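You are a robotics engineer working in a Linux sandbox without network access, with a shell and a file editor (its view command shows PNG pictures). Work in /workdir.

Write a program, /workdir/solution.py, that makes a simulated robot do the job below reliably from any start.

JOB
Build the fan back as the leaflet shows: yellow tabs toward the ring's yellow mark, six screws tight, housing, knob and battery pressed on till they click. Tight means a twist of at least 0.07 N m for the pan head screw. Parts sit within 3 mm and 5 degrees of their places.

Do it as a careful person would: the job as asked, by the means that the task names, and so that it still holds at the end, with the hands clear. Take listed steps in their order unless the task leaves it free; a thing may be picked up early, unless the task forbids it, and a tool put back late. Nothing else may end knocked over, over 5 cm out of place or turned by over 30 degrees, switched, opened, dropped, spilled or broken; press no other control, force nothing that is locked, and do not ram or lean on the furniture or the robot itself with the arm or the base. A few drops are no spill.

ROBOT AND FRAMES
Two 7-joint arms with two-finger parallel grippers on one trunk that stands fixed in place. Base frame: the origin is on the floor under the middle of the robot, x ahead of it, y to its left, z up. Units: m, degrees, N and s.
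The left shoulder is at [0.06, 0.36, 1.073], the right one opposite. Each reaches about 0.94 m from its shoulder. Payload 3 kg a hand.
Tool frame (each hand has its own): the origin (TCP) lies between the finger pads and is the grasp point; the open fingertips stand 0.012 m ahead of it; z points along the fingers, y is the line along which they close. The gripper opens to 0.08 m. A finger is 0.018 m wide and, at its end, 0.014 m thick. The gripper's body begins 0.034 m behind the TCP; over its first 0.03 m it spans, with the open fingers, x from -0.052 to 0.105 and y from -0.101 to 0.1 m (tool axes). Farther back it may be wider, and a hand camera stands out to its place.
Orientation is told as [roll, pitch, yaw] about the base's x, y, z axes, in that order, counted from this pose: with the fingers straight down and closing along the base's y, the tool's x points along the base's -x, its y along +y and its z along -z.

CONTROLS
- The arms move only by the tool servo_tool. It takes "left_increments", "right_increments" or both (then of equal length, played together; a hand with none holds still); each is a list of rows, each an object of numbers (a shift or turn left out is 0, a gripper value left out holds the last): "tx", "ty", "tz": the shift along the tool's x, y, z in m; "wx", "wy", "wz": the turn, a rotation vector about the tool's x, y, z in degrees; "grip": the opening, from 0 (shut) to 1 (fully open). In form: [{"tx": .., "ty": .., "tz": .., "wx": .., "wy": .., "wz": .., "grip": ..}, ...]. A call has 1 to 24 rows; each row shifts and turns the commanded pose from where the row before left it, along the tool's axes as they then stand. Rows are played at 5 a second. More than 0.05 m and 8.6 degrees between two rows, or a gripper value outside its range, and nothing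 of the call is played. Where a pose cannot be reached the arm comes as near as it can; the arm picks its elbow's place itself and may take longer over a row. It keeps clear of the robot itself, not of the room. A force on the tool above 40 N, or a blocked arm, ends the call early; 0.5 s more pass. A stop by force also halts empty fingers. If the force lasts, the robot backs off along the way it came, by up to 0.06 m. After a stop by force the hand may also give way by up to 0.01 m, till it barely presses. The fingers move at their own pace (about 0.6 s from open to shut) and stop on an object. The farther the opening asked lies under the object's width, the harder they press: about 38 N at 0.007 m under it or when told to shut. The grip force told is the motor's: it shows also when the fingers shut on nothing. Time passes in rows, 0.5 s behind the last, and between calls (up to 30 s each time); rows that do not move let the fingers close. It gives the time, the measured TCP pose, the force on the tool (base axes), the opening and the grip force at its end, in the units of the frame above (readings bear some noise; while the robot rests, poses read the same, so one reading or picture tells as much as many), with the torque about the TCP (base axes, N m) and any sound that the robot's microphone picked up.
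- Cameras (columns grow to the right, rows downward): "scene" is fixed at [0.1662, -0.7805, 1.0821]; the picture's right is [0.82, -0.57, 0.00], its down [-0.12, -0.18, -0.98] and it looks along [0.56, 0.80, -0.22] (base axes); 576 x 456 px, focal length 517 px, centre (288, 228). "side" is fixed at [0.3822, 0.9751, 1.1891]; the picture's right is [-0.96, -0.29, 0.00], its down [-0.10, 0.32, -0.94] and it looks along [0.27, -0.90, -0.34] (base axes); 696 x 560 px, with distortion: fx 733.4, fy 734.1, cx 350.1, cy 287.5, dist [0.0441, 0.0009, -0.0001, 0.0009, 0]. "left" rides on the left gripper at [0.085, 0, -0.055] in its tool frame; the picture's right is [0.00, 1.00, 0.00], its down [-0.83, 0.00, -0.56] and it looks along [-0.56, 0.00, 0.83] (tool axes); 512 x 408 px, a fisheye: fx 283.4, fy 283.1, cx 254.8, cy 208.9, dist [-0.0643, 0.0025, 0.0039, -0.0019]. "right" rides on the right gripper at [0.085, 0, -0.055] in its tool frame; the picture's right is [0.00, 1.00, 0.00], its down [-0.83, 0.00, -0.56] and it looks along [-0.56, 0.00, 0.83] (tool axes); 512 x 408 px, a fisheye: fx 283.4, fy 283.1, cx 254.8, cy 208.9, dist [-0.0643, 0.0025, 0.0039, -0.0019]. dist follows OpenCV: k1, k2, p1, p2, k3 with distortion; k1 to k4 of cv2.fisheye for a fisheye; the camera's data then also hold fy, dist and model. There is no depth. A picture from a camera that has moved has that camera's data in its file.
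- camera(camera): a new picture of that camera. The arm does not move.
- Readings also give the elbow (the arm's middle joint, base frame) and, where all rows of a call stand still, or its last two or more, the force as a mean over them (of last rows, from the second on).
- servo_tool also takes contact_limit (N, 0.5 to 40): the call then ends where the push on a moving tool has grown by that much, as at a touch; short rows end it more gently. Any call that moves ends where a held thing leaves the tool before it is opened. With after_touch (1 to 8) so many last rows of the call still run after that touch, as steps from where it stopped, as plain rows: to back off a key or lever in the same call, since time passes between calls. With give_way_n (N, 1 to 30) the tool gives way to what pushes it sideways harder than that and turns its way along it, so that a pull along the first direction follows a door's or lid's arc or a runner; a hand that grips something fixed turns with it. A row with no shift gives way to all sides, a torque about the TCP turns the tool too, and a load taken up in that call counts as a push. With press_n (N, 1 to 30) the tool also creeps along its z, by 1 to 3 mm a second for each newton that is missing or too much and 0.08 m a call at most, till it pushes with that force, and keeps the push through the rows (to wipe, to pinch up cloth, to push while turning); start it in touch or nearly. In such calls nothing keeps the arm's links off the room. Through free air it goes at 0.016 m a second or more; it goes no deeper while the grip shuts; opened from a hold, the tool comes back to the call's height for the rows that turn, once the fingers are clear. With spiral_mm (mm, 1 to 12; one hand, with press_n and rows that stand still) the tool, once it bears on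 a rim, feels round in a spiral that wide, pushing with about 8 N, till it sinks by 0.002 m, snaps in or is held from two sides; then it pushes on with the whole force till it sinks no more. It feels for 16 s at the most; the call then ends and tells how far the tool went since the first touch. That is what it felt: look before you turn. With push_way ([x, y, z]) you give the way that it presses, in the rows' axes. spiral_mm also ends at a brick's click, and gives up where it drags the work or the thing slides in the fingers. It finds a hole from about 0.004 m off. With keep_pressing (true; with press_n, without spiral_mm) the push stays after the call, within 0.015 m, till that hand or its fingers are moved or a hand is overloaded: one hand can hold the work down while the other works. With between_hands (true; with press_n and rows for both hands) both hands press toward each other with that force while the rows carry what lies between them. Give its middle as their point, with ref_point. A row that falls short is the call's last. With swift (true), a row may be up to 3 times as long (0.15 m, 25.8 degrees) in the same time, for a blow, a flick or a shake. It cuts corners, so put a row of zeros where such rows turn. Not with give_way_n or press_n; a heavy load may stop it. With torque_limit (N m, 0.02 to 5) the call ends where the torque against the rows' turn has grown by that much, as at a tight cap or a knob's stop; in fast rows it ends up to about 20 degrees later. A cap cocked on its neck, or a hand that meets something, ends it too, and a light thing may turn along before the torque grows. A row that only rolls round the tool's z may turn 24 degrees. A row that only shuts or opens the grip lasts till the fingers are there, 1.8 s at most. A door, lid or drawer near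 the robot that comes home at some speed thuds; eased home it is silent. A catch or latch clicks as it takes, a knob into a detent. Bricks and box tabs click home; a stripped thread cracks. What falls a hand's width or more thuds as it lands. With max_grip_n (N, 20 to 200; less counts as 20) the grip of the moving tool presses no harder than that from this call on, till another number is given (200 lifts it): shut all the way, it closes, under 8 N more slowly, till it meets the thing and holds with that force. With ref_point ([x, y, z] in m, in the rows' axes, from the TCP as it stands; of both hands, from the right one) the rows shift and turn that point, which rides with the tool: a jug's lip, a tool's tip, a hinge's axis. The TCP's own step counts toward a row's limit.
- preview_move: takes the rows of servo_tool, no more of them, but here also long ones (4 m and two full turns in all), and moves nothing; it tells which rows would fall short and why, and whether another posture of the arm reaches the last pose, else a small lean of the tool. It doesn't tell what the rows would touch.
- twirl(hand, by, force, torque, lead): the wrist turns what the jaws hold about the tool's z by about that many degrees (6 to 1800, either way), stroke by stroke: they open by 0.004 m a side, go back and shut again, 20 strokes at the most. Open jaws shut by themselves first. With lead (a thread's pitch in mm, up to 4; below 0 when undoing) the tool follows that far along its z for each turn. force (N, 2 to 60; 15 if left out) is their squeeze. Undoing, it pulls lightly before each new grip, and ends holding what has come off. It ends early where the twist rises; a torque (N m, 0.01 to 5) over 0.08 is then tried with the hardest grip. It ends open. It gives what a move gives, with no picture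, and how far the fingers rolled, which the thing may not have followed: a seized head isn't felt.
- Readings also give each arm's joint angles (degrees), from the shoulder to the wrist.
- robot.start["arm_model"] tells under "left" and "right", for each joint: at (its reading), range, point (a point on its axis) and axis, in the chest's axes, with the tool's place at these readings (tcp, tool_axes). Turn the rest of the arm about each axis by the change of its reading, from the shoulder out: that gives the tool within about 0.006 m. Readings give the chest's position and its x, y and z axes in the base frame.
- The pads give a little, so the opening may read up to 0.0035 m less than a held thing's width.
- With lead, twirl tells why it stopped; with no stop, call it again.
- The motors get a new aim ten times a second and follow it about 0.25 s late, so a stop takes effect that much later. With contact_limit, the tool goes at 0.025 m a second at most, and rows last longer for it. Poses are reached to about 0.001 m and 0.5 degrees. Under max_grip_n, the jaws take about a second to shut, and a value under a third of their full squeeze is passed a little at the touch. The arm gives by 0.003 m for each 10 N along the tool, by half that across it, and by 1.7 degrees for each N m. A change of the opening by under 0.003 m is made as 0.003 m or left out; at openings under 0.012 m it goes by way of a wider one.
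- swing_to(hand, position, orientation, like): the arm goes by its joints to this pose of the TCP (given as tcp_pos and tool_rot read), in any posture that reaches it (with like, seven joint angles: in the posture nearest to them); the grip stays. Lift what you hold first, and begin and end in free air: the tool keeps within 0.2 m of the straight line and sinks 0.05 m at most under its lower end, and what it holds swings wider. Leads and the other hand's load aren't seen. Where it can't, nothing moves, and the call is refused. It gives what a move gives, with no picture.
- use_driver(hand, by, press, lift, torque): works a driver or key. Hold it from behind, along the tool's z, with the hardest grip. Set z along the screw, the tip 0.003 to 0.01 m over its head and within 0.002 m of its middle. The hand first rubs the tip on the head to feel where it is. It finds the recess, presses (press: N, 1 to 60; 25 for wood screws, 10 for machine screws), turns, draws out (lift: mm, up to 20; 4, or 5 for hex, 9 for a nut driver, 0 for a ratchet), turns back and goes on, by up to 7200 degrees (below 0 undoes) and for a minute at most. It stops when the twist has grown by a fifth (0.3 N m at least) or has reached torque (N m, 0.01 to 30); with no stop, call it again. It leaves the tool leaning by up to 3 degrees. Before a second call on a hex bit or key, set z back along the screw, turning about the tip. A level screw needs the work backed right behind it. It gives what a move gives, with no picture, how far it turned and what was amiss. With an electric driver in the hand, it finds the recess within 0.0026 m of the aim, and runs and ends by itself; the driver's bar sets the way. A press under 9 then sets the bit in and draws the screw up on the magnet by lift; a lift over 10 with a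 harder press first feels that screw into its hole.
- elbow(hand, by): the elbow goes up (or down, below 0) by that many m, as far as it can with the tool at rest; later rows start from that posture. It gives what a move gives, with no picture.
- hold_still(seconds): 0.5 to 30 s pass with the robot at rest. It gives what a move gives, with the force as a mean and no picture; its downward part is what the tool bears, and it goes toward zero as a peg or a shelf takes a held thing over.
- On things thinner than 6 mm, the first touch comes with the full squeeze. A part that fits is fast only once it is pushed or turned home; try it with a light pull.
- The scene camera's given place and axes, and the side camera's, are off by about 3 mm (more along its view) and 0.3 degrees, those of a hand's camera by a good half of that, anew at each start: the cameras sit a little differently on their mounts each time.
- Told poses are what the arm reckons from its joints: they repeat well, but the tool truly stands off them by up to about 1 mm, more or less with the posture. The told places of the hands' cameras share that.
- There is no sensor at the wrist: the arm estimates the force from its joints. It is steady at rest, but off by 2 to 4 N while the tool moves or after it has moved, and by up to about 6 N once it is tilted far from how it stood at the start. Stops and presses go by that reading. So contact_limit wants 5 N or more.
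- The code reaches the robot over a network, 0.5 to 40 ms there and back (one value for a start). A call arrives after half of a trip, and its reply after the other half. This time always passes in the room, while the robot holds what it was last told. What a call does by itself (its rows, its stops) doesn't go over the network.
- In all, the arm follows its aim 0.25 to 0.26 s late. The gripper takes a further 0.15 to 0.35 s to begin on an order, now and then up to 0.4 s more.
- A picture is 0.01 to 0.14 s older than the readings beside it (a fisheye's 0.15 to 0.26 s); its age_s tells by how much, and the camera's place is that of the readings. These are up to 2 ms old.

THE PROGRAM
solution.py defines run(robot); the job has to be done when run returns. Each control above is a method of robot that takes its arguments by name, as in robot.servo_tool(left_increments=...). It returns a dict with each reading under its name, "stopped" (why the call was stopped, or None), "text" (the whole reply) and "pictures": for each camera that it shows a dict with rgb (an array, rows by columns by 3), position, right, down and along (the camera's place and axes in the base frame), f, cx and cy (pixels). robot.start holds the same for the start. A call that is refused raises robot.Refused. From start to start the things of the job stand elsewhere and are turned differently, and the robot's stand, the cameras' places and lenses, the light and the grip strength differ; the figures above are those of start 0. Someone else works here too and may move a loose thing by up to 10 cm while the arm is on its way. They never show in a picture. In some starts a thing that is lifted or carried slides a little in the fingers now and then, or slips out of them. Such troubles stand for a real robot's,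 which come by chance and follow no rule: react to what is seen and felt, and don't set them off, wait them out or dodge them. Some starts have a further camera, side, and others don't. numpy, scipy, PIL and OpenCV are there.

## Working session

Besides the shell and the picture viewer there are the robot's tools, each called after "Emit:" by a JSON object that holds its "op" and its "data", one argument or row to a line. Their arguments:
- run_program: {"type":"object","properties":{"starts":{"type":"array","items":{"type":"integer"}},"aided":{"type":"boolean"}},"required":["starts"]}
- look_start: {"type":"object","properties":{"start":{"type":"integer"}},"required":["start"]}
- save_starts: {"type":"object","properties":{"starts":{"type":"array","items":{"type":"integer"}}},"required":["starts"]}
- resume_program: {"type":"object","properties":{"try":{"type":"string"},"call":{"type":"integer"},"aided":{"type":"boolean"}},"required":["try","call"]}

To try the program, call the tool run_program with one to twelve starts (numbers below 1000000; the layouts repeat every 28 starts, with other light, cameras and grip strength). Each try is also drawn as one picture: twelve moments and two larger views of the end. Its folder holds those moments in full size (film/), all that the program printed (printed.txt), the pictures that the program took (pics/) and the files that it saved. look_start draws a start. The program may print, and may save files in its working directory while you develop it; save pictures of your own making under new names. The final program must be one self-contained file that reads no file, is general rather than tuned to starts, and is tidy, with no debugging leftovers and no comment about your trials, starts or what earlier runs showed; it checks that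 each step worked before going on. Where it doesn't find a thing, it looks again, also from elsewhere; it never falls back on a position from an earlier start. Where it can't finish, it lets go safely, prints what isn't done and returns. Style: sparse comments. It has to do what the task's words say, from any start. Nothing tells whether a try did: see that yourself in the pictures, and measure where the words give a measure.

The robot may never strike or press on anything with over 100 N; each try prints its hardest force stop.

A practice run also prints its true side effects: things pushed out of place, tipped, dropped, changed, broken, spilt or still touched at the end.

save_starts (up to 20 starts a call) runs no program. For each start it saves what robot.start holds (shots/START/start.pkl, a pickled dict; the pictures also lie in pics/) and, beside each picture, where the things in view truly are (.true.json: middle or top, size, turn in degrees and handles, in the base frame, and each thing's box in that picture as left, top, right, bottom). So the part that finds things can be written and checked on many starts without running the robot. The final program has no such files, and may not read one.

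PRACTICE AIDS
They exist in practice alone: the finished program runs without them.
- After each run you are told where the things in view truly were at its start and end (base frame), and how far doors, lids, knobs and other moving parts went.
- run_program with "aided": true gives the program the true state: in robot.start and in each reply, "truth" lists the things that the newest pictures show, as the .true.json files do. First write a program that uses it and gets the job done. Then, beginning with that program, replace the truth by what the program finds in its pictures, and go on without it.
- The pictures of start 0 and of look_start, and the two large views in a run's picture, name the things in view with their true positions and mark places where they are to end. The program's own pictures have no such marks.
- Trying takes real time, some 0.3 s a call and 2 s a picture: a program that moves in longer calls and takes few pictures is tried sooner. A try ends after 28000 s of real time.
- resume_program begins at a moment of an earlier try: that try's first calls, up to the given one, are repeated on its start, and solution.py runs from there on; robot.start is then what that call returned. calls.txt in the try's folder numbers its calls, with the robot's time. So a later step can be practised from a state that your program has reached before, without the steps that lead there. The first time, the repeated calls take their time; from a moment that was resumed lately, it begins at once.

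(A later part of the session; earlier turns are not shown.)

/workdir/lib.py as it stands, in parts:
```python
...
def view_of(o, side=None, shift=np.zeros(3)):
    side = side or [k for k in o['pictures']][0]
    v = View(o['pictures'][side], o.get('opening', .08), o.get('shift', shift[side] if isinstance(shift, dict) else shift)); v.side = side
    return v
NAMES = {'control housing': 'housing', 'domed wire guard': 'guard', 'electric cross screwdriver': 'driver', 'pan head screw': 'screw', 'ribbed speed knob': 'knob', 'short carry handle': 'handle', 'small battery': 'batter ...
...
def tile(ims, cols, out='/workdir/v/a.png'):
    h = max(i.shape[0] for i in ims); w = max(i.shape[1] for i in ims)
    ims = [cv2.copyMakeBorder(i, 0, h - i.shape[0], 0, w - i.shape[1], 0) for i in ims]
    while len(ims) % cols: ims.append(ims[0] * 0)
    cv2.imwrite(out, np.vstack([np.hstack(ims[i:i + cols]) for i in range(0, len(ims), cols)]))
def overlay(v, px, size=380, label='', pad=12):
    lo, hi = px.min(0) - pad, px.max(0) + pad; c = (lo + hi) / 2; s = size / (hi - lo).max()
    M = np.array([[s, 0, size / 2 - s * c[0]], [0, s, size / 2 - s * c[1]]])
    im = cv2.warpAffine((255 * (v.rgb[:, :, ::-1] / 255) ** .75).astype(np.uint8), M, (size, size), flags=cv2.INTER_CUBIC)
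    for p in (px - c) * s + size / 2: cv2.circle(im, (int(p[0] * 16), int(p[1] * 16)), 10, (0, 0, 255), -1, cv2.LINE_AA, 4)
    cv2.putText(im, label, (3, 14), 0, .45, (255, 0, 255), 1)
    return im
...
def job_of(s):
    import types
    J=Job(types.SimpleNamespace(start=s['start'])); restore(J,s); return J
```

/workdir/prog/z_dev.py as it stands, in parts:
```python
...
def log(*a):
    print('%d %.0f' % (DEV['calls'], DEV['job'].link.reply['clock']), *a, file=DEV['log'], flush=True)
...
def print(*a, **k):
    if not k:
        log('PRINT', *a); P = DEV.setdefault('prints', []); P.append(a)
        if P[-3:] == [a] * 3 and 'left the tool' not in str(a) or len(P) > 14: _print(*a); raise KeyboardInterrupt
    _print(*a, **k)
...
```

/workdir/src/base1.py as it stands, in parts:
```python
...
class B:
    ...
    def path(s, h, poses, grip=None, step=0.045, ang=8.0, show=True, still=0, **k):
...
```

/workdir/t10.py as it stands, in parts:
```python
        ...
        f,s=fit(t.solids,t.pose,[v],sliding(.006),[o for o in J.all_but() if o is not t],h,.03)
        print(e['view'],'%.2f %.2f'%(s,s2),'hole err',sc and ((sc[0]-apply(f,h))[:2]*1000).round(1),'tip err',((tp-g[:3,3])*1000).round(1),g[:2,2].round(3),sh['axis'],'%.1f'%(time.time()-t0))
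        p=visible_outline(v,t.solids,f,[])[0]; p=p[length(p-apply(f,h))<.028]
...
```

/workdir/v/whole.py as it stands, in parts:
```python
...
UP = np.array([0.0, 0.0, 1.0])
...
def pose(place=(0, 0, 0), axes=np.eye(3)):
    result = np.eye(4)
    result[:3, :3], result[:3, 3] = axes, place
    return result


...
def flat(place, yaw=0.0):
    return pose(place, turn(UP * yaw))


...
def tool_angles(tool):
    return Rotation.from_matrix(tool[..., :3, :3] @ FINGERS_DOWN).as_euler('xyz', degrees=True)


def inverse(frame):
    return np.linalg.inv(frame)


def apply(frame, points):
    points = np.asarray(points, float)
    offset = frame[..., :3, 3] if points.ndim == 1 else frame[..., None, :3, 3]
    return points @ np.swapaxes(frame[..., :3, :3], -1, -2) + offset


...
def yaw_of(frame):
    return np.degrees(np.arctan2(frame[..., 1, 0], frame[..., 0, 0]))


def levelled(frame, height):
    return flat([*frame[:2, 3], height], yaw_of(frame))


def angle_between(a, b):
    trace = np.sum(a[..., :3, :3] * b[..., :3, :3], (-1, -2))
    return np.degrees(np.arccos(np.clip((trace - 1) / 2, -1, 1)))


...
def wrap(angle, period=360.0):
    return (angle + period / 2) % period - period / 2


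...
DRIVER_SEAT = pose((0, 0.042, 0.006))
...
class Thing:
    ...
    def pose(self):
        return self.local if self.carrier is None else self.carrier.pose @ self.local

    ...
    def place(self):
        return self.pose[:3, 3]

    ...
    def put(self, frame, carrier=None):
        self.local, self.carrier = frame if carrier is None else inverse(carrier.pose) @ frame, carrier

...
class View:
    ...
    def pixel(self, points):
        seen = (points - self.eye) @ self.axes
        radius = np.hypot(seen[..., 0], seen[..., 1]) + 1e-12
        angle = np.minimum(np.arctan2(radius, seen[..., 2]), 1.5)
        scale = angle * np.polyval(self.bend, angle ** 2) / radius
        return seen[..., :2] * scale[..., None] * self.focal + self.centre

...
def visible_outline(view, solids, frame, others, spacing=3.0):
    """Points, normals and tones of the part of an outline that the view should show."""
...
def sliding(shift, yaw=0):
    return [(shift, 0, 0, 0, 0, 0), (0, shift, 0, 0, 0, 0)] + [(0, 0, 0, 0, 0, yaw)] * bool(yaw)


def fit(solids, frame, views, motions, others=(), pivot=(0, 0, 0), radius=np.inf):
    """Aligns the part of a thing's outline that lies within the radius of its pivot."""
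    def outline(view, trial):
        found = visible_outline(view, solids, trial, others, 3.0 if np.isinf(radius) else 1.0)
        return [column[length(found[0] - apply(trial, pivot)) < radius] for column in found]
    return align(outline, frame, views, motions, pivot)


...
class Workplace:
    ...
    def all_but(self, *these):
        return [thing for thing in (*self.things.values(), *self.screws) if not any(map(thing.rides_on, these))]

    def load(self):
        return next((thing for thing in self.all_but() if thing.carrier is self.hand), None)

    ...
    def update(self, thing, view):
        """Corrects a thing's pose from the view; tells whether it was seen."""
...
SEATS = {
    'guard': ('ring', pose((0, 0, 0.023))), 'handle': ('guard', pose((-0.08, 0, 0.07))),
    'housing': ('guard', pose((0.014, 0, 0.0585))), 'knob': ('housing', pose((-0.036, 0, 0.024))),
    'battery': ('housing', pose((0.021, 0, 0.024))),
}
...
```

```bash
cd /workdir && echo == 307; ./lg 053_start307 960 1030 | tail -22;  ./lg 053_start307 1100 1260 | head -40; echo == 280; ./lg 053_start280 900 980 | tail -30; ./lg 053_start280 1290 1460 | head -30
```

```text
== 307
972 held handle v77 .69 moved 0 [.2 .7 -.3] .3 err [.6 .4 -.6] 
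980 see guard v78 .55 [4.2 .2 0] -2.5 err [.9 -1 0] yaw -.1 
983 brought [-.2 .4 12] F [-1 1 0] w 12.2 err [-1.3 -2.5 0] yaw -.1 tilt 1 [0 12 -142]
984 sunk [.7 -.2 0] F [-1 0 1] w 12.2 err [-1.1 -1.9 0] 
991 see handle v79 .63 [-1.1 -1.2 0] .3 err [.7 -.9 0] yaw -.4 
991 STEP present ([(-.07 -.045 .0723) (-.07 .045 .0723)],)
991 reach 128.1 [2.8 .7] [.4 .1]
991 STEP seat_screw ((-.07 -.045 .0723) None)
991 plan standing screw [708.9 -154 762] left 2.8 direct [0 -22 15]
991 route via 1
997 route via 1
1003 see block v80 .67 [-.2 -.7 0] -.6 
1003 see screw v80 .93 [0 0 0] .7 err [1 -.4 0] [.75 .81 .72 .93]
1009 gripped w 7.6 z .1 err [1.1 -.4 -.1] 
1017 see guard v81 .55 [1.3 -.9 0] -.7 err [-.4 -.1 0] yaw .6 
1017 see guard v81 .68 [.2 -.1 0] 0 err [-.6 0 0] yaw .6 
1020 brought [-.3 .1 9.3] F [0 0 0] w 7.2 err [1.4 -1.7 -.6] tilt 25 [0 -22 -53]
1021 sunk [-.3 0 7.5] F [1 0 0] w 7.2 err [1.4 -1.7 .2] tilt 25 
1023 sunk [.4 .7 7.6] F [0 -1 0] w 7.2 err [1.7 -1.4 .1] tilt 25 
1025 sunk [1.2 -.6 7.5] F [0 0 -1] w 7.2 err [.9 -1.1 .2] tilt 25 
1027 sunk [.1 -1.2 7.6] F [0 -2 0] w 7.2 err [1 -1.5 .1] tilt 25 
1029 sunk [-.7 1.1 7.4] F [1 -1 0] w 7.2 err [.8 -1.8 .3] tilt 25 
1101 sunk [-.6 -2.5 7.8] F [1 -1 -1] w 7.2 err [.7 -1.2 -.1] tilt 23 
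1103 sunk [-2.8 .1 7.7] F [0 0 0] w 7.2 err [1 -.8 0] tilt 23 
1105 sunk [-3.1 -1.7 7.8] F [2 -2 -1] w 7.2 err [1.2 -.9 -.1] tilt 22 
1107 sunk [2.4 .9 7.7] F [0 0 -1] w 7.2 err [.7 -1.5 0] tilt 22 
1109 sunk [-1.3 3 6.9] F [0 -2 -1] w 7.2 err [1.4 -1.6 -.2] tilt 22 
1110 PRINT seat_screw: the screw does not go into its place
1160 STEP seat_screw ((-.07 -.045 .0723) None)
1160 plan lying screw [621.8 -197.7 751.8] right 0 direct [0 45 129]
1166 see screw v90 .92 [-.4 .7 0] -.3 err [1.2 -1.9 -.5] tilt 79 [.92 .76 .76]
1175 gripped w 8 z -.4 err [1.5 -1.6 .9] tilt 79
1182 see block v91 .68 [1.3 .7 0] 1.1 
1186 brought [-.2 -.2 6.1] F [-2 0 1] w 8 err [.1 -.7 .4] tilt 1 [0 -34 121]
1187 sunk [-.1 -.1 -1.3] F [1 -1 -1] w 8 err [0 -.8 -.2] tilt 1 
1194 see block v92 .65 [.2 -.2 0] .2 
1194 see screw v92 .92 [0 0 0] 59 err [-.4 -.6 0] [.81 .76 .72 .92]
1194 plan standing screw [710.4 -184.4 762] left 2.6 direct [0 -22 -45]
1197 route via 1
1203 see block v93 .67 [-1.8 .2 0] -.8 
1203 see screw v93 .92 [0 0 0] .8 err [1.4 -1 0] [.76 .79 .74 .92]
1209 gripped w 8 z -.1 err [1.7 -.4 .1] tilt 4
1214 see guard v94 .55 [-.2 .6 0] -.1 err [-.4 -.6 0] yaw .8 
1214 see guard v94 .65 [.2 -.1 0] 0 err [-.6 -.4 0] yaw .8 
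1217 brought [0 -.1 9.4] F [1 -1 -1] w 8 err [1.2 -.8 .3] tilt 2 [0 -22 -53]
1218 sunk [.4 -.5 7.4] F [0 0 0] w 8 err [.8 -1.4 .3] tilt 2 
1220 sunk [-.5 .4 4.4] F [0 1 0] w 8 err [.7 -1.3 .3] tilt 2 
1221 felt [-.8 1.7 -2.6] F [0 1 -1] w 8 err [1 -.7 .3] 
1222 sunk [-.7 1.7 -2.6] F [-1 2 1] w 8 err [1 -.7 .3] 
1224 STEP seat_screw ((-.07 .045 .0723) None)
1224 plan standing screw [738.4 -153.9 762] right 1.3 direct [0 0 45]
1224 route via 1
1227 swung off [7 0 -7 0 0 0 0] .9
1234 see block v95 .72 [1.3 -.6 0] .2 
1234 see screw v95 .94 [0 0 0] -.1 err [.4 -.6 0] [.77 .82 .77 .94]
1242 gripped w 8 z .2 err [.7 -1 -.2] tilt 2
1250 see guard v96 .49 [-2.7 0 0] .6 err [2 -.5 0] yaw -.8 
1250 see guard v96 .68 [.9 -1.4 0] 0 err [1.1 .9 0] yaw -.8 
1253 brought [-.2 .2 9.4] F [0 1 2] w 8 err [1 -1.4 .3] tilt 2 [0 0 -37]
1254 sunk [.4 .6 4.5] F [0 1 1] w 8 err [.4 -1.8 .2] tilt 2 
1255 felt [.5 1.7 -2.1] F [0 0 1] w 8 err [-.8 .1 -.2] 
1256 sunk [.6 1.7 -2.1] F [-2 -1 4] w 8 err [-.8 .1 -.2] 
== 280
920 sunk [-1.8 1.2 8.2] F [-1 0 -1] w 7.8 err [-1.1 -.2 .3] tilt 6 
922 sunk [.4 -1.6 8.1] F [-2 0 1] w 7.8 err [-.3 -.4 .4] tilt 6 
924 sunk [-.7 -1.9 8.1] F [-2 0 1] w 7.8 err [-1.2 -.1 .4] tilt 6 
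926 sunk [-.2 2.5 8.2] F [-2 -1 2] w 7.8 err [-.7 -.5 .3] tilt 7 
928 sunk [-2 -.5 8.3] F [-2 -1 2] w 7.8 err [-.9 -.5 .2] tilt 7 
930 sunk [1.4 -1.1 8.1] F [-1 -1 1] w 7.8 err [-1.3 .1 .4] tilt 7 
932 sunk [-1.3 2 8] F [0 -3 1] w 7.8 err [-1.6 0 .5] tilt 7 
934 sunk [1 1.1 8.3] F [-2 2 0] w 7.8 err [-.9 -.1 .2] tilt 7 
936 sunk [1.6 -2.9 8.3] F [1 0 1] w 7.8 err [-1.5 -.1 .2] tilt 7 
938 sunk [-.9 .5 8.2] F [-2 -1 1] w 7.8 err [-1 .5 .3] tilt 7 
940 sunk [-1.8 -1.9 8.2] F [-2 -2 0] w 7.8 err [-1.1 -.1 .3] tilt 7 
942 sunk [-3.2 1.2 8.1] F [-3 -2 1] w 7.7 err [-.7 -.2 .4] tilt 8 
944 sunk [1.1 2.4 8] F [-2 -1 0] w 7.7 err [-1 -.4 .5] tilt 9 
946 sunk [3 -.8 7.9] F [-2 -1 1] w 7.8 err [-.9 -.2 .6] tilt 9 
948 sunk [.1 -2.9 8.1] F [-2 -2 1] w 7.8 err [-1 -.1 .4] tilt 9 
950 sunk [2.1 -1.4 7.8] F [-1 -2 2] w 7.8 err [-1 -.6 .7] tilt 9 
952 sunk [2.9 .5 8] F [-1 0 0] w 7.8 err [-1.8 -.5 .5] tilt 10 
954 sunk [-2.8 .1 8] F [-1 -2 3] w 7.8 err [-1.1 -.1 .5] tilt 10 
956 sunk [1.7 .1 7.9] F [-2 0 1] w 7.8 err [-1.6 -.1 .6] tilt 12 
958 sunk [-2 -3.3 7.5] F [-1 -1 1] w 7.8 err [-1.9 -.7 1] tilt 13 
960 sunk [-1.6 2.7 7.7] F [0 -3 0] w 7.7 err [-1.3 -.7 .8] tilt 13 
962 sunk [-.9 -1.3 7.7] F [-2 -2 1] w 7.7 err [-2 -.7 .8] tilt 14 
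964 sunk [-.5 -2.8 7.8] F [0 0 0] w 7.7 err [-1.4 -.2 .7] tilt 14 
966 sunk [2.3 2 7.8] F [-1 0 2] w 7.7 err [-2.2 0 .7] tilt 14 
968 sunk [.5 3.5 7.7] F [-1 0 0] w 7.7 err [-2.4 -.5 .8] tilt 16 
970 sunk [1.5 -2.4 7.6] F [-2 -1 0] w 7.7 err [-2.4 -.6 .9] tilt 16 
972 sunk [-3.6 2.4 2] F [-3 0 1] w 7.7 err [-2.3 -.4 1.5] tilt 16 
973 felt [-7.5 .4 -4.5] F [0 -1 3] w 7.8 err [-2.4 -.5 1] tilt 19 
974 sunk [-8 1.1 -4.5] F [0 -2 -2] w 7.8 err [-2.9 -.1 1] tilt 19 
974 PRINT seat_screw: the screw went down beside its hole
1291 route via 1
1299 see handle v117 .64 [-.2 -1.3 0] .2 err [-.4 2.4 0] yaw -.4 
1306 gripped w 11.7 z .4 err [2.8 1.1 1.6] yaw -.2 tilt 6
1309 held handle v118 .65 moved 1000 [4.5 -2 2.2] 6.4 err [1 2 -1] yaw -.2 tilt 6
1310 ! heard: thud / stopped in row 4 (right hand): the held thing left the tool
1310 PRINT mount: stopped in row 4 (right hand): the held thing left the tool
1312 route via 1
1372 route via 1
1389 swung off [6 0 -6 0 -1 0 0] 1.0
1391 route via 1
1407 examined supine handle v134 [855.6 -122.7 768.5] tilt 91 err [-.3 3.2 -.1] yaw -2.2 tilt 91 [(1.06 'sup' .61) (1 'sup' .64) (0.7 'pro' .56)]
1407 STEP mount ('handle',)
1407 plan supine handle [855.6 -122.7 768.5] right 3.8 detour [0 -18 -36]
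1414 see handle v137 .56 [-.6 -.5 0] .5 err [.4 3.8 -.1] yaw -2.7 tilt 91 
1424 gripped w 16.2 z .4 err [-3.5 4.3 -.4] yaw 1.5 tilt 90
1431 brought [-.2 -.4 7.7] F [1 -3 0] w 16.2 err [-1.3 2.4 5.6] tilt 18 [0 54 -30]
1432 sunk [-.1 0 -4.5] F [0 -4 3] w 16.2 err [-.5 2.1 4.9] yaw -.1 tilt 18 
1448 examined handle v138 [9000 9000 0] err [-8414 -9158 750] yaw -46 tilt 0 []
1448 PRINT mount: the handle is not where it was laid
```

```bash
cd /workdir && cat lib.py && sed -n 1,125p prog/b_wsight.py
```

```text
import glob, pickle, time, sys
_src = ''.join(open(f).read() for f in sorted(glob.glob('/workdir/prog/[a-y]_*.py')))
open('/workdir/v/whole.py', 'w').write(_src)
exec(compile(_src, '/workdir/v/whole.py', 'exec'))
def view_of(o, side=None, shift=np.zeros(3)):
    side = side or [k for k in o['pictures']][0]
    v = View(o['pictures'][side], o.get('opening', .08), o.get('shift', shift[side] if isinstance(shift, dict) else shift)); v.side = side
    return v
NAMES = {'control housing': 'housing', 'domed wire guard': 'guard', 'electric cross screwdriver': 'driver', 'pan head screw': 'screw', 'ribbed speed knob': 'knob', 'short carry handle': 'handle', 'small battery': 'battery', 'rim ring': 'ring'}
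def truths(P):
    d = {}
    for o in P:
        for t in o['truth']:
            if t['name'] in NAMES: d[(t['name'], tuple(t['centre']))] = t
    out = {}
    for t in d.values(): out.setdefault(NAMES[t['name']], []).append(t)
    return out
SURVEYS = sorted(glob.glob('/workdir/runs/0[12][09]_*/survey.pkl'))
def tile(ims, cols, out='/workdir/v/a.png'):
    h = max(i.shape[0] for i in ims); w = max(i.shape[1] for i in ims)
    ims = [cv2.copyMakeBorder(i, 0, h - i.shape[0], 0, w - i.shape[1], 0) for i in ims]
    while len(ims) % cols: ims.append(ims[0] * 0)
    cv2.imwrite(out, np.vstack([np.hstack(ims[i:i + cols]) for i in range(0, len(ims), cols)]))
def overlay(v, px, size=380, label='', pad=12):
    lo, hi = px.min(0) - pad, px.max(0) + pad; c = (lo + hi) / 2; s = size / (hi - lo).max()
    M = np.array([[s, 0, size / 2 - s * c[0]], [0, s, size / 2 - s * c[1]]])
    im = cv2.warpAffine((255 * (v.rgb[:, :, ::-1] / 255) ** .75).astype(np.uint8), M, (size, size), flags=cv2.INTER_CUBIC)
    for p in (px - c) * s + size / 2: cv2.circle(im, (int(p[0] * 16), int(p[1] * 16)), 10, (0, 0, 255), -1, cv2.LINE_AA, 4)
    cv2.putText(im, label, (3, 14), 0, .45, (255, 0, 255), 1)
    return im
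NOTES = []
def note(*a): NOTES.append(a)

exec(''.join(open('/workdir/prog/z_dev.py').read().split('def restore')[1].split('def note')[0].join(['def restore',''])))
def load_views(d):
    V=pickle.load(open(glob.glob(f'/workdir/runs/{d}/views.pkl')[-1],'rb'))
    for v in V:
        for p in v['pictures'].values(): p['rgb']=cv2.imdecode(p['rgb'],1)
    sh=shifts(d.split('start')[1])
    for v in V: v['shift']=sh[list(v['pictures'])[0]]
    return V
@lru_cache
def shifts(n):
    for f in sorted(glob.glob(f'/workdir/runs/*_start{n}/log.txt')):
        if open(f).read(4000).count('find ring'):
            V=pickle.load(open(f.replace('log.txt','views.pkl'),'rb'))[:4]
            for v in V:
                for p in v['pictures'].values(): p['rgb']=cv2.imdecode(p['rgb'],1)
            return {list(v['pictures'])[0]:lens_shift(view_of({**v,'shift':np.zeros(3)})) for v in V}
def load_states(d): return pickle.load(open(sorted(glob.glob(f'/workdir/runs/{d}/states.pkl'))[-1],'rb'))
def job_of(s):
    import types
    J=Job(types.SimpleNamespace(start=s['start'])); restore(J,s); return J


def edge_points(view, ends, inside, spacing):
    """Points along edges, with their normals in the picture, which point towards `inside`."""
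    span = np.cumsum(np.append(0, np.minimum(length(np.diff(view.pixel(ends), axis=1))[:, 0], 500) + 1e-9))
    at = np.arange(spacing / 2, span[-1], spacing)
    index = np.searchsorted(span, at) - 1
    along = ends[index, 1] - ends[index, 0]
    points = ends[index, 0] + along * ((at - span[index]) / np.diff(span)[index])[:, None]
    pixels = view.pixel(points)
    normals = (view.pixel(points + along * 0.01) - pixels)[:, ::-1] * (1, -1)
    inward = np.sum(normals * (view.pixel(points + (inside - points) * 0.01) - pixels), 1)
    return points, normals * (np.sign(inward) / length(normals))[:, None]


def visible_outline(view, solids, frame, others, spacing=3.0):
    """Points, normals and tones of the part of an outline that the view should show."""
    eye = apply(inverse(frame), view.eye)
    pieces = []
    for number, solid in enumerate(solids):
        if solid.tone is not None:
            inside = apply(frame, solid.points.mean(0))
            points, normals = edge_points(view, apply(frame, solid.outline(eye)), inside, spacing)
            pieces.append(np.hstack([points, normals, np.tile([*solid.tone, number], (len(points), 1))]))
    found = np.vstack(pieces)
    found = found[view.frames(view.pixel(found[:, :3]), 4)]
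    column, row = view.pixel(found[:, :3]).astype(int).T
    found = found[view.open_pixels[row, column] > 0]
    for group, place in [(solids, frame)] + [(other.solids, other.pose) for other in others]:
        points, eye = apply(inverse(place), found[:, :3]), apply(inverse(place), view.eye)
        hidden = np.zeros(len(found), bool)
        for number, solid in enumerate(group):
            if solid.opaque:
                hidden |= solid.hides(points, eye, 0.0002) & (found[:, 8] != number) if place is frame \
                    else solid.hides(points, eye, -0.001)
        found = found[~hidden]
    return found[:, :3], found[:, 3:5], found[:, 5:8]


def edge_strength(view, points, normals, tones, reach, step):
    """From 0 to 1, how much of an edge there is at each step along each normal."""
    offsets = np.arange(-reach, reach + 1) * step
    line = view.pixel(points)[:, None] + normals[:, None] * offsets[:, None]
    colour = sum(cv2.remap(view.rgb, (line + side * normals[:, None, ::-1] * (1, -1)).astype(np.float32), None,
                           cv2.INTER_LINEAR, borderMode=cv2.BORDER_REPLICATE) for side in (-1, 0, 1)) / 3
    level = ndimage.gaussian_filter1d(colour, 2.5 / step, 1) + 14
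    rise = ndimage.gaussian_filter1d(colour, 0.7 / step, 1, order=1) / step / level
    grey = rise.mean(2)
    either = np.sqrt(grey ** 2 + 3 * np.sum((rise - grey[..., None]) ** 2, 2))
    signed = np.maximum(np.einsum('ijk,ik->ij', rise, tones), 0)
    strength = np.where(tones.any(1)[:, None], signed, either) * level.mean(2)
    return strength / (ndimage.maximum_filter1d(strength, int(5 / step) | 1, 1) + 0.04 * level.mean(2))


def align(outline, frame, views, motions, pivot=(0, 0, 0)):
    """Moves a frame by up to each of the motions (shift, turn) until its outline lies on edges."""
    motions = np.array(motions, float)
    count, rounds = {2: (25, 4), 3: (15, 4), 4: (9, 4), 6: (5, 7)}[len(motions)]
    trials = np.array(list(product(np.linspace(-1, 1, count), repeat=len(motions))), np.float32)
    trials = trials[length(trials) < 1.6]
    for _ in range(rounds):
        centre, score, total = apply(frame, pivot), np.zeros(len(trials)), 0
        for view in views:
            points, normals, tones = outline(view, frame)
            if len(points) < 6:
                continue
            points, normals, tones = (a[::len(a) // 400 + 1] for a in (points, normals, tones))
            moves = motions[:, None, :3] + np.cross(np.radians(motions[:, None, 3:]), points - centre)
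            rates = np.sum((view.pixel(points + moves * 0.01) - view.pixel(points)) * normals, 2) * 100
            widest = np.abs(rates).sum(0).max()
            step = np.clip(widest / 30, 0.12, 1.0)
            reach = int((widest + 6) / step)
            strength = edge_strength(view, points, normals, tones, reach, step)
            blur = np.median(length(rates.T)) / count / step
            strength = ndimage.gaussian_filter1d(strength, max(0.6 * blur, 0.01), 1)
            score += strength[np.arange(len(points)), np.rint(trials @ rates / step).astype(int) + reach].sum(1)
            total += len(points)
        if not total:
            return frame, 0.0
        move = trials[np.argmax(score / total - 0.002 * length(trials) ** 2)] @ motions
        frame = shifted(swivelled(frame, centre, move[3:]), move[:3])
        motions = motions / min(count / 3.3, 3.3)
    return frame, score.max() / total


def sliding(shift, yaw=0):
    return [(shift, 0, 0, 0, 0, 0), (0, shift, 0, 0, 0, 0)] + [(0, 0, 0, 0, 0, yaw)] * bool(yaw)


def fit(solids, frame, views, motions, others=(), pivot=(0, 0, 0), radius=np.inf):
    """Aligns the part of a thing's outline that lies within the radius of its pivot."""
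    def outline(view, trial):
        found = visible_outline(view, solids, trial, others, 3.0 if np.isinf(radius) else 1.0)
        return [column[length(found[0] - apply(trial, pivot)) < radius] for column in found]
    return align(outline, frame, views, motions, pivot)


PAD_EDGES = np.array([[(9.9, 40.5, 8.8), (9.9, 48.5, 8.8)], [(9.9, 49.2, 7.9), (9.9, 49.2, -5.1)],
                      [(9.9, 47.3, -6.9), (9.9, 40.0, -14.6)], [(9.9, 38.5, -15.3), (9.9, 33.5, -15.3)]]) / 1000
PAD_MIDDLE = np.array((9, 41, -3)) / 1000


def lens_shift(view):
    """How far a camera sits from its told place, from where it shows the pads of the open fingers."""
    def pads(_, tool):
        found = [edge_points(view, apply(tool, PAD_EDGES * side), apply(tool, PAD_MIDDLE * side), 1.5)
                 for side in ((1, 1, 1), (1, -1, 1))]
        points, normals = map(np.vstack, zip(*found))
        return points, normals, np.tile(DARK, (len(points), 1))
    axes = view.tool[:3, :3]
    motions = [(*axes @ shift, 0, 0, 0) for shift in [(0, .007, 0), (.004, 0, .0055), (-.008, 0, .006)]]
    return (view.tool - align(pads, view.tool, [view], motions)[0])[:3, 3] @ axes


def plane_points(centre, half, cell, height):
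    x, y = (centre[i] + np.arange(-int(half[i] / cell), int(half[i] / cell) + 1) * cell for i in (0, 1))
    return np.stack(np.meshgrid(x, y, [height]), -1)[:, :, 0].astype(np.float32)


def shadow(view, corners, points):
    """The polygon that a solid covers in a horizontal grid, in sixteenths of a cell."""
    drop = np.maximum(view.eye[2] - corners[:, 2], 0.01)
    cast = view.eye + (corners - view.eye) * ((view.eye[2] - points[0, 0, 2]) / drop)[:, None]
    cell = points[0, 1, 0] - points[0, 0, 0]
    return cv2.convexHull(np.rint((cast - points[0, 0])[:, :2] / cell * 16).astype(np.int32))
```

```bash
cd /workdir && export OMP_NUM_THREADS=1 OPENBLAS_NUM_THREADS=1 && cat > t60.py <<'E'
# collect post-mount handle views + stand views
from lib import *
import re
out=[];drv=[]
for f in sorted(glob.glob('/workdir/runs/04[0489]*/log.txt')+glob.glob('/workdir/runs/05*/log.txt')):
    d=f.split('/')[-2]; L=open(f).read().split('\n'); step=''
    try: S=pickle.load(open(f.replace('log.txt','states.pkl'),'rb')); V=pickle.load(open(f.replace('log.txt','views.pkl'),'rb'))
    except Exception: continue
    ev={e['view']:e for e in reversed(S['events'])}
    for i,l in enumerate(L):
        if 'STEP' in l: step=l
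        if "mount ('handle'" in step and 'see handle' in l and 'STEP' in L[i+1]:
            n=int(re.search(r' v(\d+)',l)[1]); out.append((d,l,ev[n],V[n]))
        if 'see stand' in l:
            n=int(re.search(r' v(\d+)',l)[1]); drv.append((d,L[i+1],ev[n],V[n]))
pickle.dump(out,open('v/posthandle.pkl','wb')); pickle.dump(drv,open('v/stands.pkl','wb')); print(len(out),len(drv))
E
cat > t61.py <<'E'
from lib import *
def dec(v):
    v=dict(v); v['pictures']={k:{**p,'rgb':cv2.imdecode(p['rgb'],1)} for k,p in v['pictures'].items()}; return view_of(v)
for d,l,e,o in pickle.load(open('v/posthandle.pkl','rb')):
    J=job_of(e); v=dec(o); g,h=J['guard'],J['handle']
    T={NAMES.get(t['name']):t for t in o['truth']}
    h.put(h.pose)
    J.update(g,v)
    oth=[t for t in J.all_but() if t is not g]
    gf,gs=fit(g.solids,g.pose,[v],sliding(.0025,2),oth,(-.08,0,.07),.075)
    hf,hs=fit(h.solids,h.pose,[v],sliding(.005,4),[t for t in J.all_but() if t is not h])
    rel=inverse(gf@SEATS['handle'][1])@hf
    tr=apply(inverse(flat(T['guard']['centre'],T['guard']['yaw'])),T['handle']['centre'])*1000 if 'guard' in T else np.zeros(3)
    print(d[:3],d[9:],'tilt',T['handle'].get('tilt'),'true',tr.round(1),'seen',(rel[:2,3]*1000).round(1),'%.1f'%yaw_of(rel),'%.2f %.2f'%(gs,hs))
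E
(ulimit -v 3500000; timeout 500 python3 t60.py && timeout 500 python3 t61.py)
```

```text
58 168
040 142 tilt 0 true [-80.   1.  56.] seen [-0.  -1.5] 0.3 0.60 0.66
040 143 tilt 0 true [-80.    0.7  56. ] seen [-0.1 -1.6] 0.1 0.66 0.71
040 146 tilt 0 true [-80.8   1.4  56. ] seen [-0.2 -2.9] 1.0 0.63 0.70
040 149 tilt 0 true [-79.9   0.7  56. ] seen [-0.1  1.4] 0.1 0.68 0.68
040 150 tilt 0 true [-80.8   1.4  56. ] seen [-0.1 -1.4] -0.3 0.61 0.70
040 152 tilt 0 true [-81.   0.  56.] seen [-0.4  0.8] -0.3 0.66 0.69
040 154 tilt 0 true [-82.   1.  56.] seen [-1.1  6.4] 0.2 0.63 0.65
040 156 tilt 0 true [-79.9   0.7  56. ] seen [-0.2  0.6] 1.0 0.65 0.71
040 160 tilt 0 true [-81.   1.  56.] seen [-0.4 -5.7] 0.2 0.60 0.62
040 161 tilt 0 true [-80.   0.  56.] seen [ 0.  -2.5] 0.1 0.64 0.65
040 164 tilt 0 true [-81.   1.  56.] seen [-0.5 -0.8] 0.3 0.62 0.66
044 171 tilt 0 true [-81.   1.  56.] seen [-0.8  1.6] -0.0 0.68 0.63
044 172 tilt 0 true [-80.6  -0.   56. ] seen [-0.7  0.5] -0.5 0.67 0.58
044 175 tilt 0 true [-80.7  -0.   56. ] seen [-0.1 -1.7] -0.4 0.62 0.68
044 176 tilt 0 true [-81.   2.  56.] seen [-0.4 -5.9] 0.4 0.59 0.62
044 178 tilt 0 true [-79.9  -0.7  56. ] seen [-0.1  0.6] -0.1 0.68 0.58
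044 179 tilt 0 true [-82.   1.  56.] seen [-1. -0.] 0.4 0.64 0.68
044 181 tilt 0 true [-81.3   2.1  56. ] seen [-0.4  1.5] -0.3 0.68 0.70
044 188 tilt 0 true [-80.   0.  56.] seen [-0.2 -2.3] 0.7 0.65 0.64
044 193 tilt 0 true [-81.3   0.7  56. ] seen [-0.   0.5] -0.1 0.64 0.69
044 194 tilt 5 true [-82.   0.  57.] seen [-0.1 -0.1] 1.0 0.57 0.56
044 195 tilt 0 true [-80.6   1.4  56. ] seen [-0.4 -1.2] 1.5 0.59 0.63
048 196 tilt 0 true [-80.6   0.   56. ] seen [-0.2 -0.9] 0.2 0.66 0.70
048 197 tilt 0 true [-81.3   2.1  56. ] seen [-0.2  3.3] -1.0 0.72 0.63
048 198 tilt 0 true [-80.   0.  56.] seen [-0.5  1.3] -0.5 0.65 0.66
048 202 tilt 0 true [-80.6   1.4  56. ] seen [-0.2  2.1] 0.3 0.68 0.59
048 205 tilt 2 true [-81.4   2.1  57. ] seen [-1.1  0.5] 0.0 0.70 0.65
048 208 tilt 0 true [-80.   0.  56.] seen [-0.1  1. ] -0.2 0.69 0.71
048 210 tilt 0 true [-80.   1.  56.] seen [ 0.1 -6.7] 0.9 0.62 0.62
048 211 tilt 0 true [-80.   2.  56.] seen [-0.4  1.5] -0.1 0.63 0.66
048 214 tilt 0 true [-80.   2.  56.] seen [-0.7 -0.7] 0.4 0.66 0.65
048 217 tilt 0 true [-81.   1.  56.] seen [-0.1 -1.4] 0.4 0.65 0.62
048 219 tilt 0 true [-80.   1.  56.] seen [-0.3  5.9] -0.5 0.66 0.65
048 220 tilt 4 true [-80.   0.  57.] seen [-1.2  0.8] -0.5 0.60 0.67
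049 230 tilt 0 true [-81.   2.  56.] seen [-0.3  1.2] -0.4 0.69 0.66
049 232 tilt 0 true [-80.   0.  56.] seen [-0.  -0.8] 0.5 0.63 0.67
049 233 tilt 0 true [-80.1   0.8  56. ] seen [-0.1 -1.8] 0.2 0.68 0.67
049 236 tilt 0 true [-81.5   0.7  56. ] seen [-0.4  0.3] 0.6 0.67 0.70
049 238 tilt 0 true [-80.   1.  56.] seen [-0.4 -1.3] 0.3 0.66 0.67
049 239 tilt 0 true [-80.   1.  56.] seen [-0.1  1. ] -0.7 0.62 0.66
049 240 tilt 5 true [-80.    0.7  57. ] seen [-0.2 -4.3] -0.3 0.62 0.67
049 241 tilt 0 true [-80.   0.  56.] seen [-0.2  0.9] -0.1 0.63 0.63
049 243 tilt 0 true [-80.7   1.4  56. ] seen [0.1 0. ] 0.2 0.62 0.66
049 244 tilt 0 true [-80.   1.  56.] seen [-0.2 -2.1] 0.6 0.65 0.67
049 245 tilt 0 true [-81.   1.  56.] seen [-0.6  1.6] -0.1 0.63 0.68
049 247 tilt 0 true [-80.   1.  56.] seen [-0.2 -1.5] 0.6 0.63 0.61
053 280 tilt 0 true [-80.6   0.   56. ] seen [-0.2 -0. ] 0.1 0.66 0.68
053 281 tilt 0 true [-80.6   1.4  56. ] seen [0.6 0.2] -0.7 0.70 0.73
053 288 tilt 0 true [-81.   1.  56.] seen [-0.   0.6] 0.3 0.58 0.62
053 289 tilt 5 true [-77.1  -0.6  57. ] seen [2.6 1.5] -0.6 0.53 0.64
053 294 tilt 0 true [-80.   0.  56.] seen [-0.2 -1.9] -0.1 0.67 0.63
053 295 tilt 0 true [-81.   1.  56.] seen [-0.4  1.2] -0.4 0.61 0.67
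053 298 tilt 0 true [-80.   1.  56.] seen [-0.3 -1.2] 0.3 0.65 0.66
053 300 tilt 0 true [-81.   1.  56.] seen [-0.3 -1.6] 1.0 0.63 0.65
053 304 tilt 0 true [-81.   0.  56.] seen [-0.4  1. ] -0.7 0.63 0.67
053 305 tilt 0 true [-81.   1.  56.] seen [-0.7  2.2] -0.1 0.67 0.66
053 306 tilt 0 true [-80.   1.  56.] seen [-0.8 -0.6] -0.6 0.59 0.66
053 307 tilt 0 true [-80.    1.6  56. ] seen [-0.1  1.9] 0.2 0.59 0.63
```

```bash
cd /workdir && export OMP_NUM_THREADS=1 OPENBLAS_NUM_THREADS=1 && cat >> lib.py <<'E'
def dec(v):
    v=dict(v); v['pictures']={k:{**p,'rgb':cv2.imdecode(p['rgb'],1)} for k,p in v['pictures'].items()}; return view_of(v)
E
cat > t62.py <<'E'
from lib import *
import re,os
if not os.path.exists('v/heldhandle.pkl'):
    out=[]
    for f in sorted(glob.glob('/workdir/runs/04*/log.txt')+glob.glob('/workdir/runs/05*/log.txt')):
        d=f.split('/')[-2]; L=[l for l in open(f).read().split('\n') if 'held handle' in l]
        if not L: continue
        try: S=pickle.load(open(f.replace('log.txt','states.pkl'),'rb')); V=pickle.load(open(f.replace('log.txt','views.pkl'),'rb'))
        except Exception: continue
        ev={e['view']:e for e in reversed(S['events'])}
        for l in L:
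            n=int(re.search(r' v(\d+)',l)[1]); out.append((d,l,ev[n],V[n]))
    pickle.dump(out,open('v/heldhandle.pkl','wb'))
ims=[]
for d,l,e,o in pickle.load(open('v/heldhandle.pkl','rb')):
    J=job_of(e); v=dec(o); load=J['handle']; x,y=load.pose[:3,:2].T
    r=[]
    for a in (28,1.5):
        m=[(0,0,0,*y*a),(*y*.004,0,0,0),(*UP*.001,0,0,0)]
        r.append(fit(load.solids,load.pose,[v],m,pivot=inverse(load.local)[:3,3]))
    m=[(0,0,0,*y*28),(*y*.004,0,0,0),(*UP*.001,0,0,0),(*x*.0012,0,0,0)]
    r.append(fit(load.solids,load.pose,[v],m,pivot=(-.011,0,.039)))
    t=int(l.split('tilt')[-1].split()[0])
    if angle_between(r[0][0],load.pose)>2.5 or t>2 or angle_between(r[2][0],load.pose)>2.5:
        print(d,e['view'],'tilt',t,*['%.1f %.2f |'%(angle_between(f,load.pose),s) for f,s in r],tool_angles(inverse(load.local)).round(),(inverse(load.local)[:3,3]*1000).round())
        ims.append(overlay(v,v.pixel(visible_outline(v,load.solids,r[0][0],[])[0][::2]),250,'%s %d t%d %.1f'%(d[-3:],e['view'],t,angle_between(r[0][0],load.pose))))
tile(ims,5)
E
(ulimit -v 3500000; timeout 550 python3 t62.py)
```

```text
042_start19 40 tilt 1 6.2 0.60 | 0.4 0.62 | 1.6 0.72 | [ -9.  37. -95.] [-10.  -3.  43.]
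043_start13 39 tilt 3 2.6 0.60 | 2.1 0.58 | 2.6 0.66 | [-3. 29. 88.] [-11.  29.  44.]
043_start19 39 tilt 6 6.1 0.62 | 0.7 0.44 | 6.4 0.64 | [-2. -3. 90.] [-11. -16.  47.]
044_start172 72 tilt 0 1.7 0.64 | 1.6 0.64 | 9.2 0.59 | [-15.  19.  85.] [-12.  30.  44.]
044_start194 89 tilt 2 14.2 0.43 | 2.0 0.36 | 4.3 0.51 | [-2. 25. 89.] [-11.  41.  44.]
044_start194 91 tilt 3 2.1 0.64 | 2.0 0.63 | 0.9 0.67 | [  0.  12. -90.] [-11.  -0.  41.]
048_start196 102 tilt 5 4.4 0.59 | 1.5 0.44 | 6.4 0.62 | [ 17.  14. -86.] [-14.  24.  48.]
048_start197 66 tilt 4 6.3 0.57 | 2.0 0.49 | 4.4 0.70 | [ -3.  29. -92.] [-11. -21.  45.]
048_start197 68 tilt 20 19.6 0.48 | 0.8 0.32 | 21.0 0.65 | [  0. -22. -90.] [-11.  -0.  42.]
048_start205 102 tilt 1 3.7 0.53 | 1.9 0.47 | 2.2 0.62 | [-16. -30.  98.] [-13.  -4.  45.]
048_start219 49 tilt 2 6.2 0.57 | 1.5 0.54 | 2.0 0.72 | [  1.  17. -90.] [-11. -21.  45.]
049_start240 66 tilt 0 17.6 0.34 | 0.3 0.33 | 19.4 0.34 | [ 20.  43. 104.] [-10.  40.  45.]
049_start240 68 tilt 4 3.9 0.66 | 1.4 0.45 | 4.4 0.67 | [  0. -12. -90.] [-11.   0.  41.]
053_start280 118 tilt 6 6.4 0.65 | 1.6 0.38 | 6.4 0.65 | [-10.  -9.  92.] [-12.  -9.  45.]
053_start281 92 tilt 0 12.6 0.56 | 2.0 0.60 | 11.8 0.58 | [-19.  18. -96.] [-10. -27.  43.]
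053_start289 122 tilt 3 0.1 0.41 | 0.0 0.42 | 3.5 0.41 | [  1.  19. -90.] [-11. -35.  45.]
053_start289 124 tilt 1 6.6 0.53 | 0.8 0.54 | 2.2 0.66 | [  0.  22. -90.] [-11. -20.  42.]
053_start306 63 tilt 10 8.0 0.59 | 1.2 0.42 | 11.1 0.68 | [  9.  -8. -91.] [-12.  33.  48.]
```

View /workdir/v/a.png

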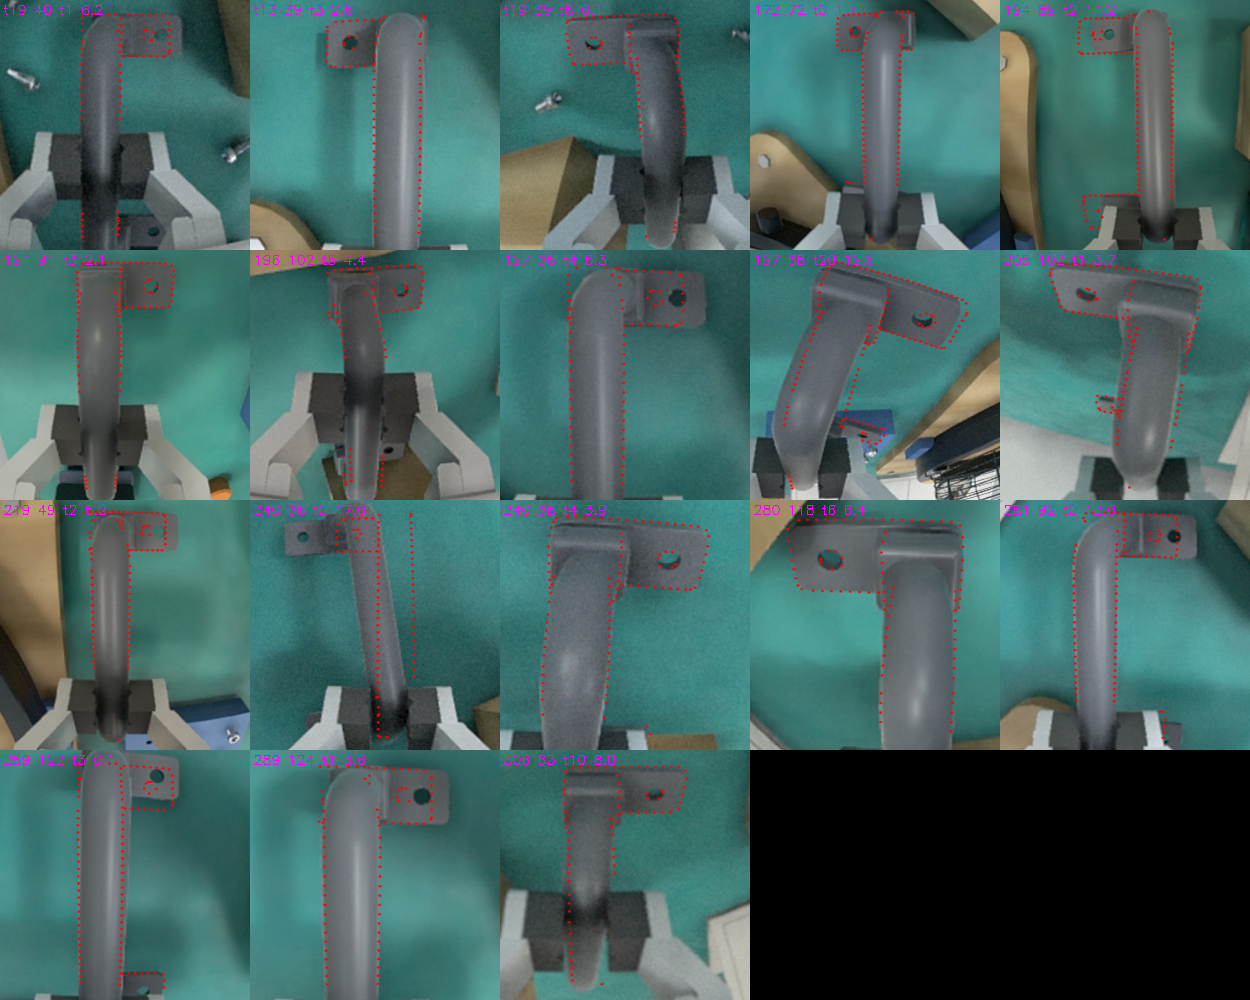

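```bash
cd /workdir && export OMP_NUM_THREADS=1 OPENBLAS_NUM_THREADS=1 && cat > t63.py <<'E'
from lib import *
for d,l,e,o in pickle.load(open('v/heldhandle.pkl','rb')):
    J=job_of(e); v=dec(o); load=J['handle']; x,y=load.pose[:3,:2].T
    shifts_=[(*x * .0012, 0, 0, 0), (*y * .004, 0, 0, 0), (*UP * .001, 0, 0, 0)]
    r=[fit(load.solids, load.pose, [v], [(0, 0, 0, *y * most), *shifts_], pivot=(-.011,0,.039)) for most in (28, 2)]
    t=int(l.split('tilt')[-1].split()[0])
    if angle_between(r[0][0],load.pose)>2.5 or t>2 or r[0][1]>r[1][1]+.03:
        print(d,e['view'],'tilt',t,*['%.1f %.2f |'%(angle_between(f,load.pose),s) for f,s in r],'%.2f'%(r[0][1]-r[1][1]))
E
cat > t64.py <<'E'
from lib import *
R=[]
for d,l,e,o in pickle.load(open('v/stands.pkl','rb')):
    J=job_of(e); v=dec(o); dr=J['driver']; J['stand'].put(e['frame'])
    p=levelled(J['stand'].pose@DRIVER_SEAT,dr.place[2])
    f,s=fit(dr.solids,p,[v],[(0,0,0,2.5,0,0),(0,0,0,0,2.5,0),(0,0,0,0,0,20)],[J['stand']],(0,0,.03))
    T=[t for t in o['truth'] if NAMES.get(t['name'])=='driver']
    if T: R.append((wrap(yaw_of(f)-yaw_of(p)),wrap(T[0]['yaw']+90-yaw_of(p)),s,*(apply(f-p,(0,0,.181))*1000)[:2],*((T[0]['centre']-apply(p,(0,0,.153)))*1000)[:2],int(d[9:])))
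R=np.array(R); np.set_printoptions(suppress=True,linewidth=150)
print(len(R),R.mean(0).round(2),R.std(0).round(2)); print(R[np.argsort(-np.abs(R[:,0]))[:12]].round(1)); print(R[np.argsort(-np.abs(R[:,1]))[:8]].round(1)); print(np.sort(R[:,2])[:5])
E
(ulimit -v 3500000; timeout 550 python3 t63.py) & (ulimit -v 3500000; timeout 550 python3 t64.py > v/o64.txt 2>&1); wait; cat v/o64.txt
```

```text
043_start13 39 tilt 3 2.6 0.66 | 2.3 0.65 | 0.01
043_start19 39 tilt 6 6.4 0.64 | 3.1 0.53 | 0.12
044_start172 72 tilt 0 9.2 0.59 | 1.3 0.65 | -0.06
044_start194 89 tilt 2 4.3 0.51 | 0.9 0.48 | 0.03
044_start194 91 tilt 3 0.9 0.67 | 1.4 0.69 | -0.02
048_start196 102 tilt 5 6.4 0.62 | 1.9 0.44 | 0.18
048_start197 66 tilt 4 4.4 0.70 | 0.8 0.59 | 0.11
048_start197 68 tilt 20 21.0 0.65 | 0.9 0.32 | 0.33
049_start240 66 tilt 0 19.4 0.34 | 0.4 0.34 | -0.00
049_start240 68 tilt 4 4.4 0.67 | 3.1 0.60 | 0.06
053_start280 118 tilt 6 6.4 0.65 | 2.8 0.47 | 0.18
053_start281 92 tilt 0 11.8 0.58 | 1.8 0.61 | -0.02
053_start289 122 tilt 3 3.5 0.41 | 0.1 0.42 | -0.00
053_start306 63 tilt 10 11.1 0.68 | 2.4 0.44 | 0.24
168 [  0.35   1.94   0.76  -0.26  -0.19   2.84   0.96 215.2 ] [ 1.34 14.24  0.09  2.22  1.71 23.82  6.43 48.86]
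[[  9.6 107.2   0.1  -0.8  -7.1 179.1  47.3 190. ]
 [  7.9   7.1   0.8   3.6  -0.4   2.6  -0.3 289. ]
 [  7.4   7.1   0.8   3.6   0.1   2.5   0.1 289. ]
 [  7.1   7.1   0.8   3.   -4.    2.2  -3.1 289. ]
 [  2.9 107.5   0.1   6.9   0.7 178.8  47.5 190. ]
 [  2.4   0.1   0.7  -0.8   0.6   0.6   0.4 232. ]
 [  2.3   0.3   0.7  -1.5  -0.   -0.2  -0.9 288. ]
 [  2.2 107.3   0.1  -4.5  -8.3 179.1  47.3 190. ]
 [  2.    0.3   0.7  -0.3   0.2   0.9  -0.3 176. ]
 [  1.5   0.    0.8   0.7  -1.    0.4  -1.9 193. ]
 [  1.5   0.    0.7  -0.1   3.4  -0.1   1.8 307. ]
 [  1.4   0.1   0.7  -0.7   0.2  -0.6  -0.6 288. ]]
[[  2.9 107.5   0.1   6.9   0.7 178.8  47.5 190. ]
 [  2.2 107.3   0.1  -4.5  -8.3 179.1  47.3 190. ]
 [  9.6 107.2   0.1  -0.8  -7.1 179.1  47.3 190. ]
 [  7.9   7.1   0.8   3.6  -0.4   2.6  -0.3 289. ]
 [  7.1   7.1   0.8   3.   -4.    2.2  -3.1 289. ]
 [  7.4   7.1   0.8   3.6   0.1   2.5   0.1 289. ]
 [ -0.5  -1.1   0.7   0.5  -0.2  -0.1  -1.1 307. ]
 [ -1.1  -1.1   0.8  -3.2   2.5  -2.3   2.6 208. ]]
[0.1251099  0.12628249 0.1299739  0.65809794 0.69178748]
```

```bash
cd /workdir && export OMP_NUM_THREADS=1 OPENBLAS_NUM_THREADS=1 && cat > t61.py <<'E'
from lib import *
R=[]
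for d,l,e,o in pickle.load(open('v/posthandle.pkl','rb')):
    J=job_of(e); v=dec(o); g,h=J['guard'],J['handle']
    J.update(h,v); seat=SEATS['handle'][1]
    oth=[t for t in J.all_but() if t is not g]
    r=[]
    for start in (g.pose,h.pose@inverse(seat)):
        gf,gs=fit(g.solids,start,[v],sliding(.005,3),oth,seat[:3,3],.075)
        rel=inverse(gf@seat)@h.pose; r+=[*(rel[:2,3]*1000),yaw_of(rel),gs]
    R.append([int(d[9:]),*r])
R=np.array(R); np.set_printoptions(suppress=True,linewidth=150)
for c in (1,5,3,7): print(R[np.argsort(-np.abs(R[:,c]))[:5]].round(1))
print(R[:,4].min(),R[:,8].min(), np.sort(np.abs(R[:,6]))[-8:])
E
(ulimit -v 3500000; timeout 500 python3 t61.py)
```

```text
[[289.    2.6   1.7  -0.6   0.5   2.7   1.9  -0.6   0.5]
 [220.   -1.1   0.9  -0.5   0.6  -1.2   1.   -0.6   0.6]
 [205.   -1.1   0.5   0.1   0.7  -1.    0.6   0.    0.7]
 [179.   -0.9  -0.2   0.4   0.6  -1.   -0.    0.5   0.6]
 [154.   -0.9   6.4   0.3   0.6  -1.    6.4   0.4   0.6]]
[[289.    2.6   1.7  -0.6   0.5   2.7   1.9  -0.6   0.5]
 [220.   -1.1   0.9  -0.5   0.6  -1.2   1.   -0.6   0.6]
 [205.   -1.1   0.5   0.1   0.7  -1.    0.6   0.    0.7]
 [154.   -0.9   6.4   0.3   0.6  -1.    6.4   0.4   0.6]
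 [179.   -0.9  -0.2   0.4   0.6  -1.   -0.    0.5   0.6]]
[[195.   -0.6  -1.3   1.6   0.6  -0.5  -1.3   1.7   0.6]
 [156.   -0.2   0.5   1.2   0.6  -0.1   0.6   0.9   0.6]
 [194.   -0.1  -0.1   1.1   0.6  -0.1  -0.2   1.1   0.6]
 [197.   -0.3   3.1  -1.    0.7  -0.2   3.5  -1.3   0.7]
 [146.   -0.2  -2.9   1.    0.6  -0.2  -2.8   1.    0.6]]
[[195.   -0.6  -1.3   1.6   0.6  -0.5  -1.3   1.7   0.6]
 [197.   -0.3   3.1  -1.    0.7  -0.2   3.5  -1.3   0.7]
 [300.   -0.2  -1.6   1.    0.6  -0.2  -1.7   1.1   0.6]
 [194.   -0.1  -0.1   1.1   0.6  -0.1  -0.2   1.1   0.6]
 [146.   -0.2  -2.9   1.    0.6  -0.2  -2.8   1.    0.6]]
0.5435793754297767 0.5442590220871386 [3.4763797  4.28862314 4.37676227 5.93677467 6.16926314 6.36335325 6.58678131 6.9912583 ]
```

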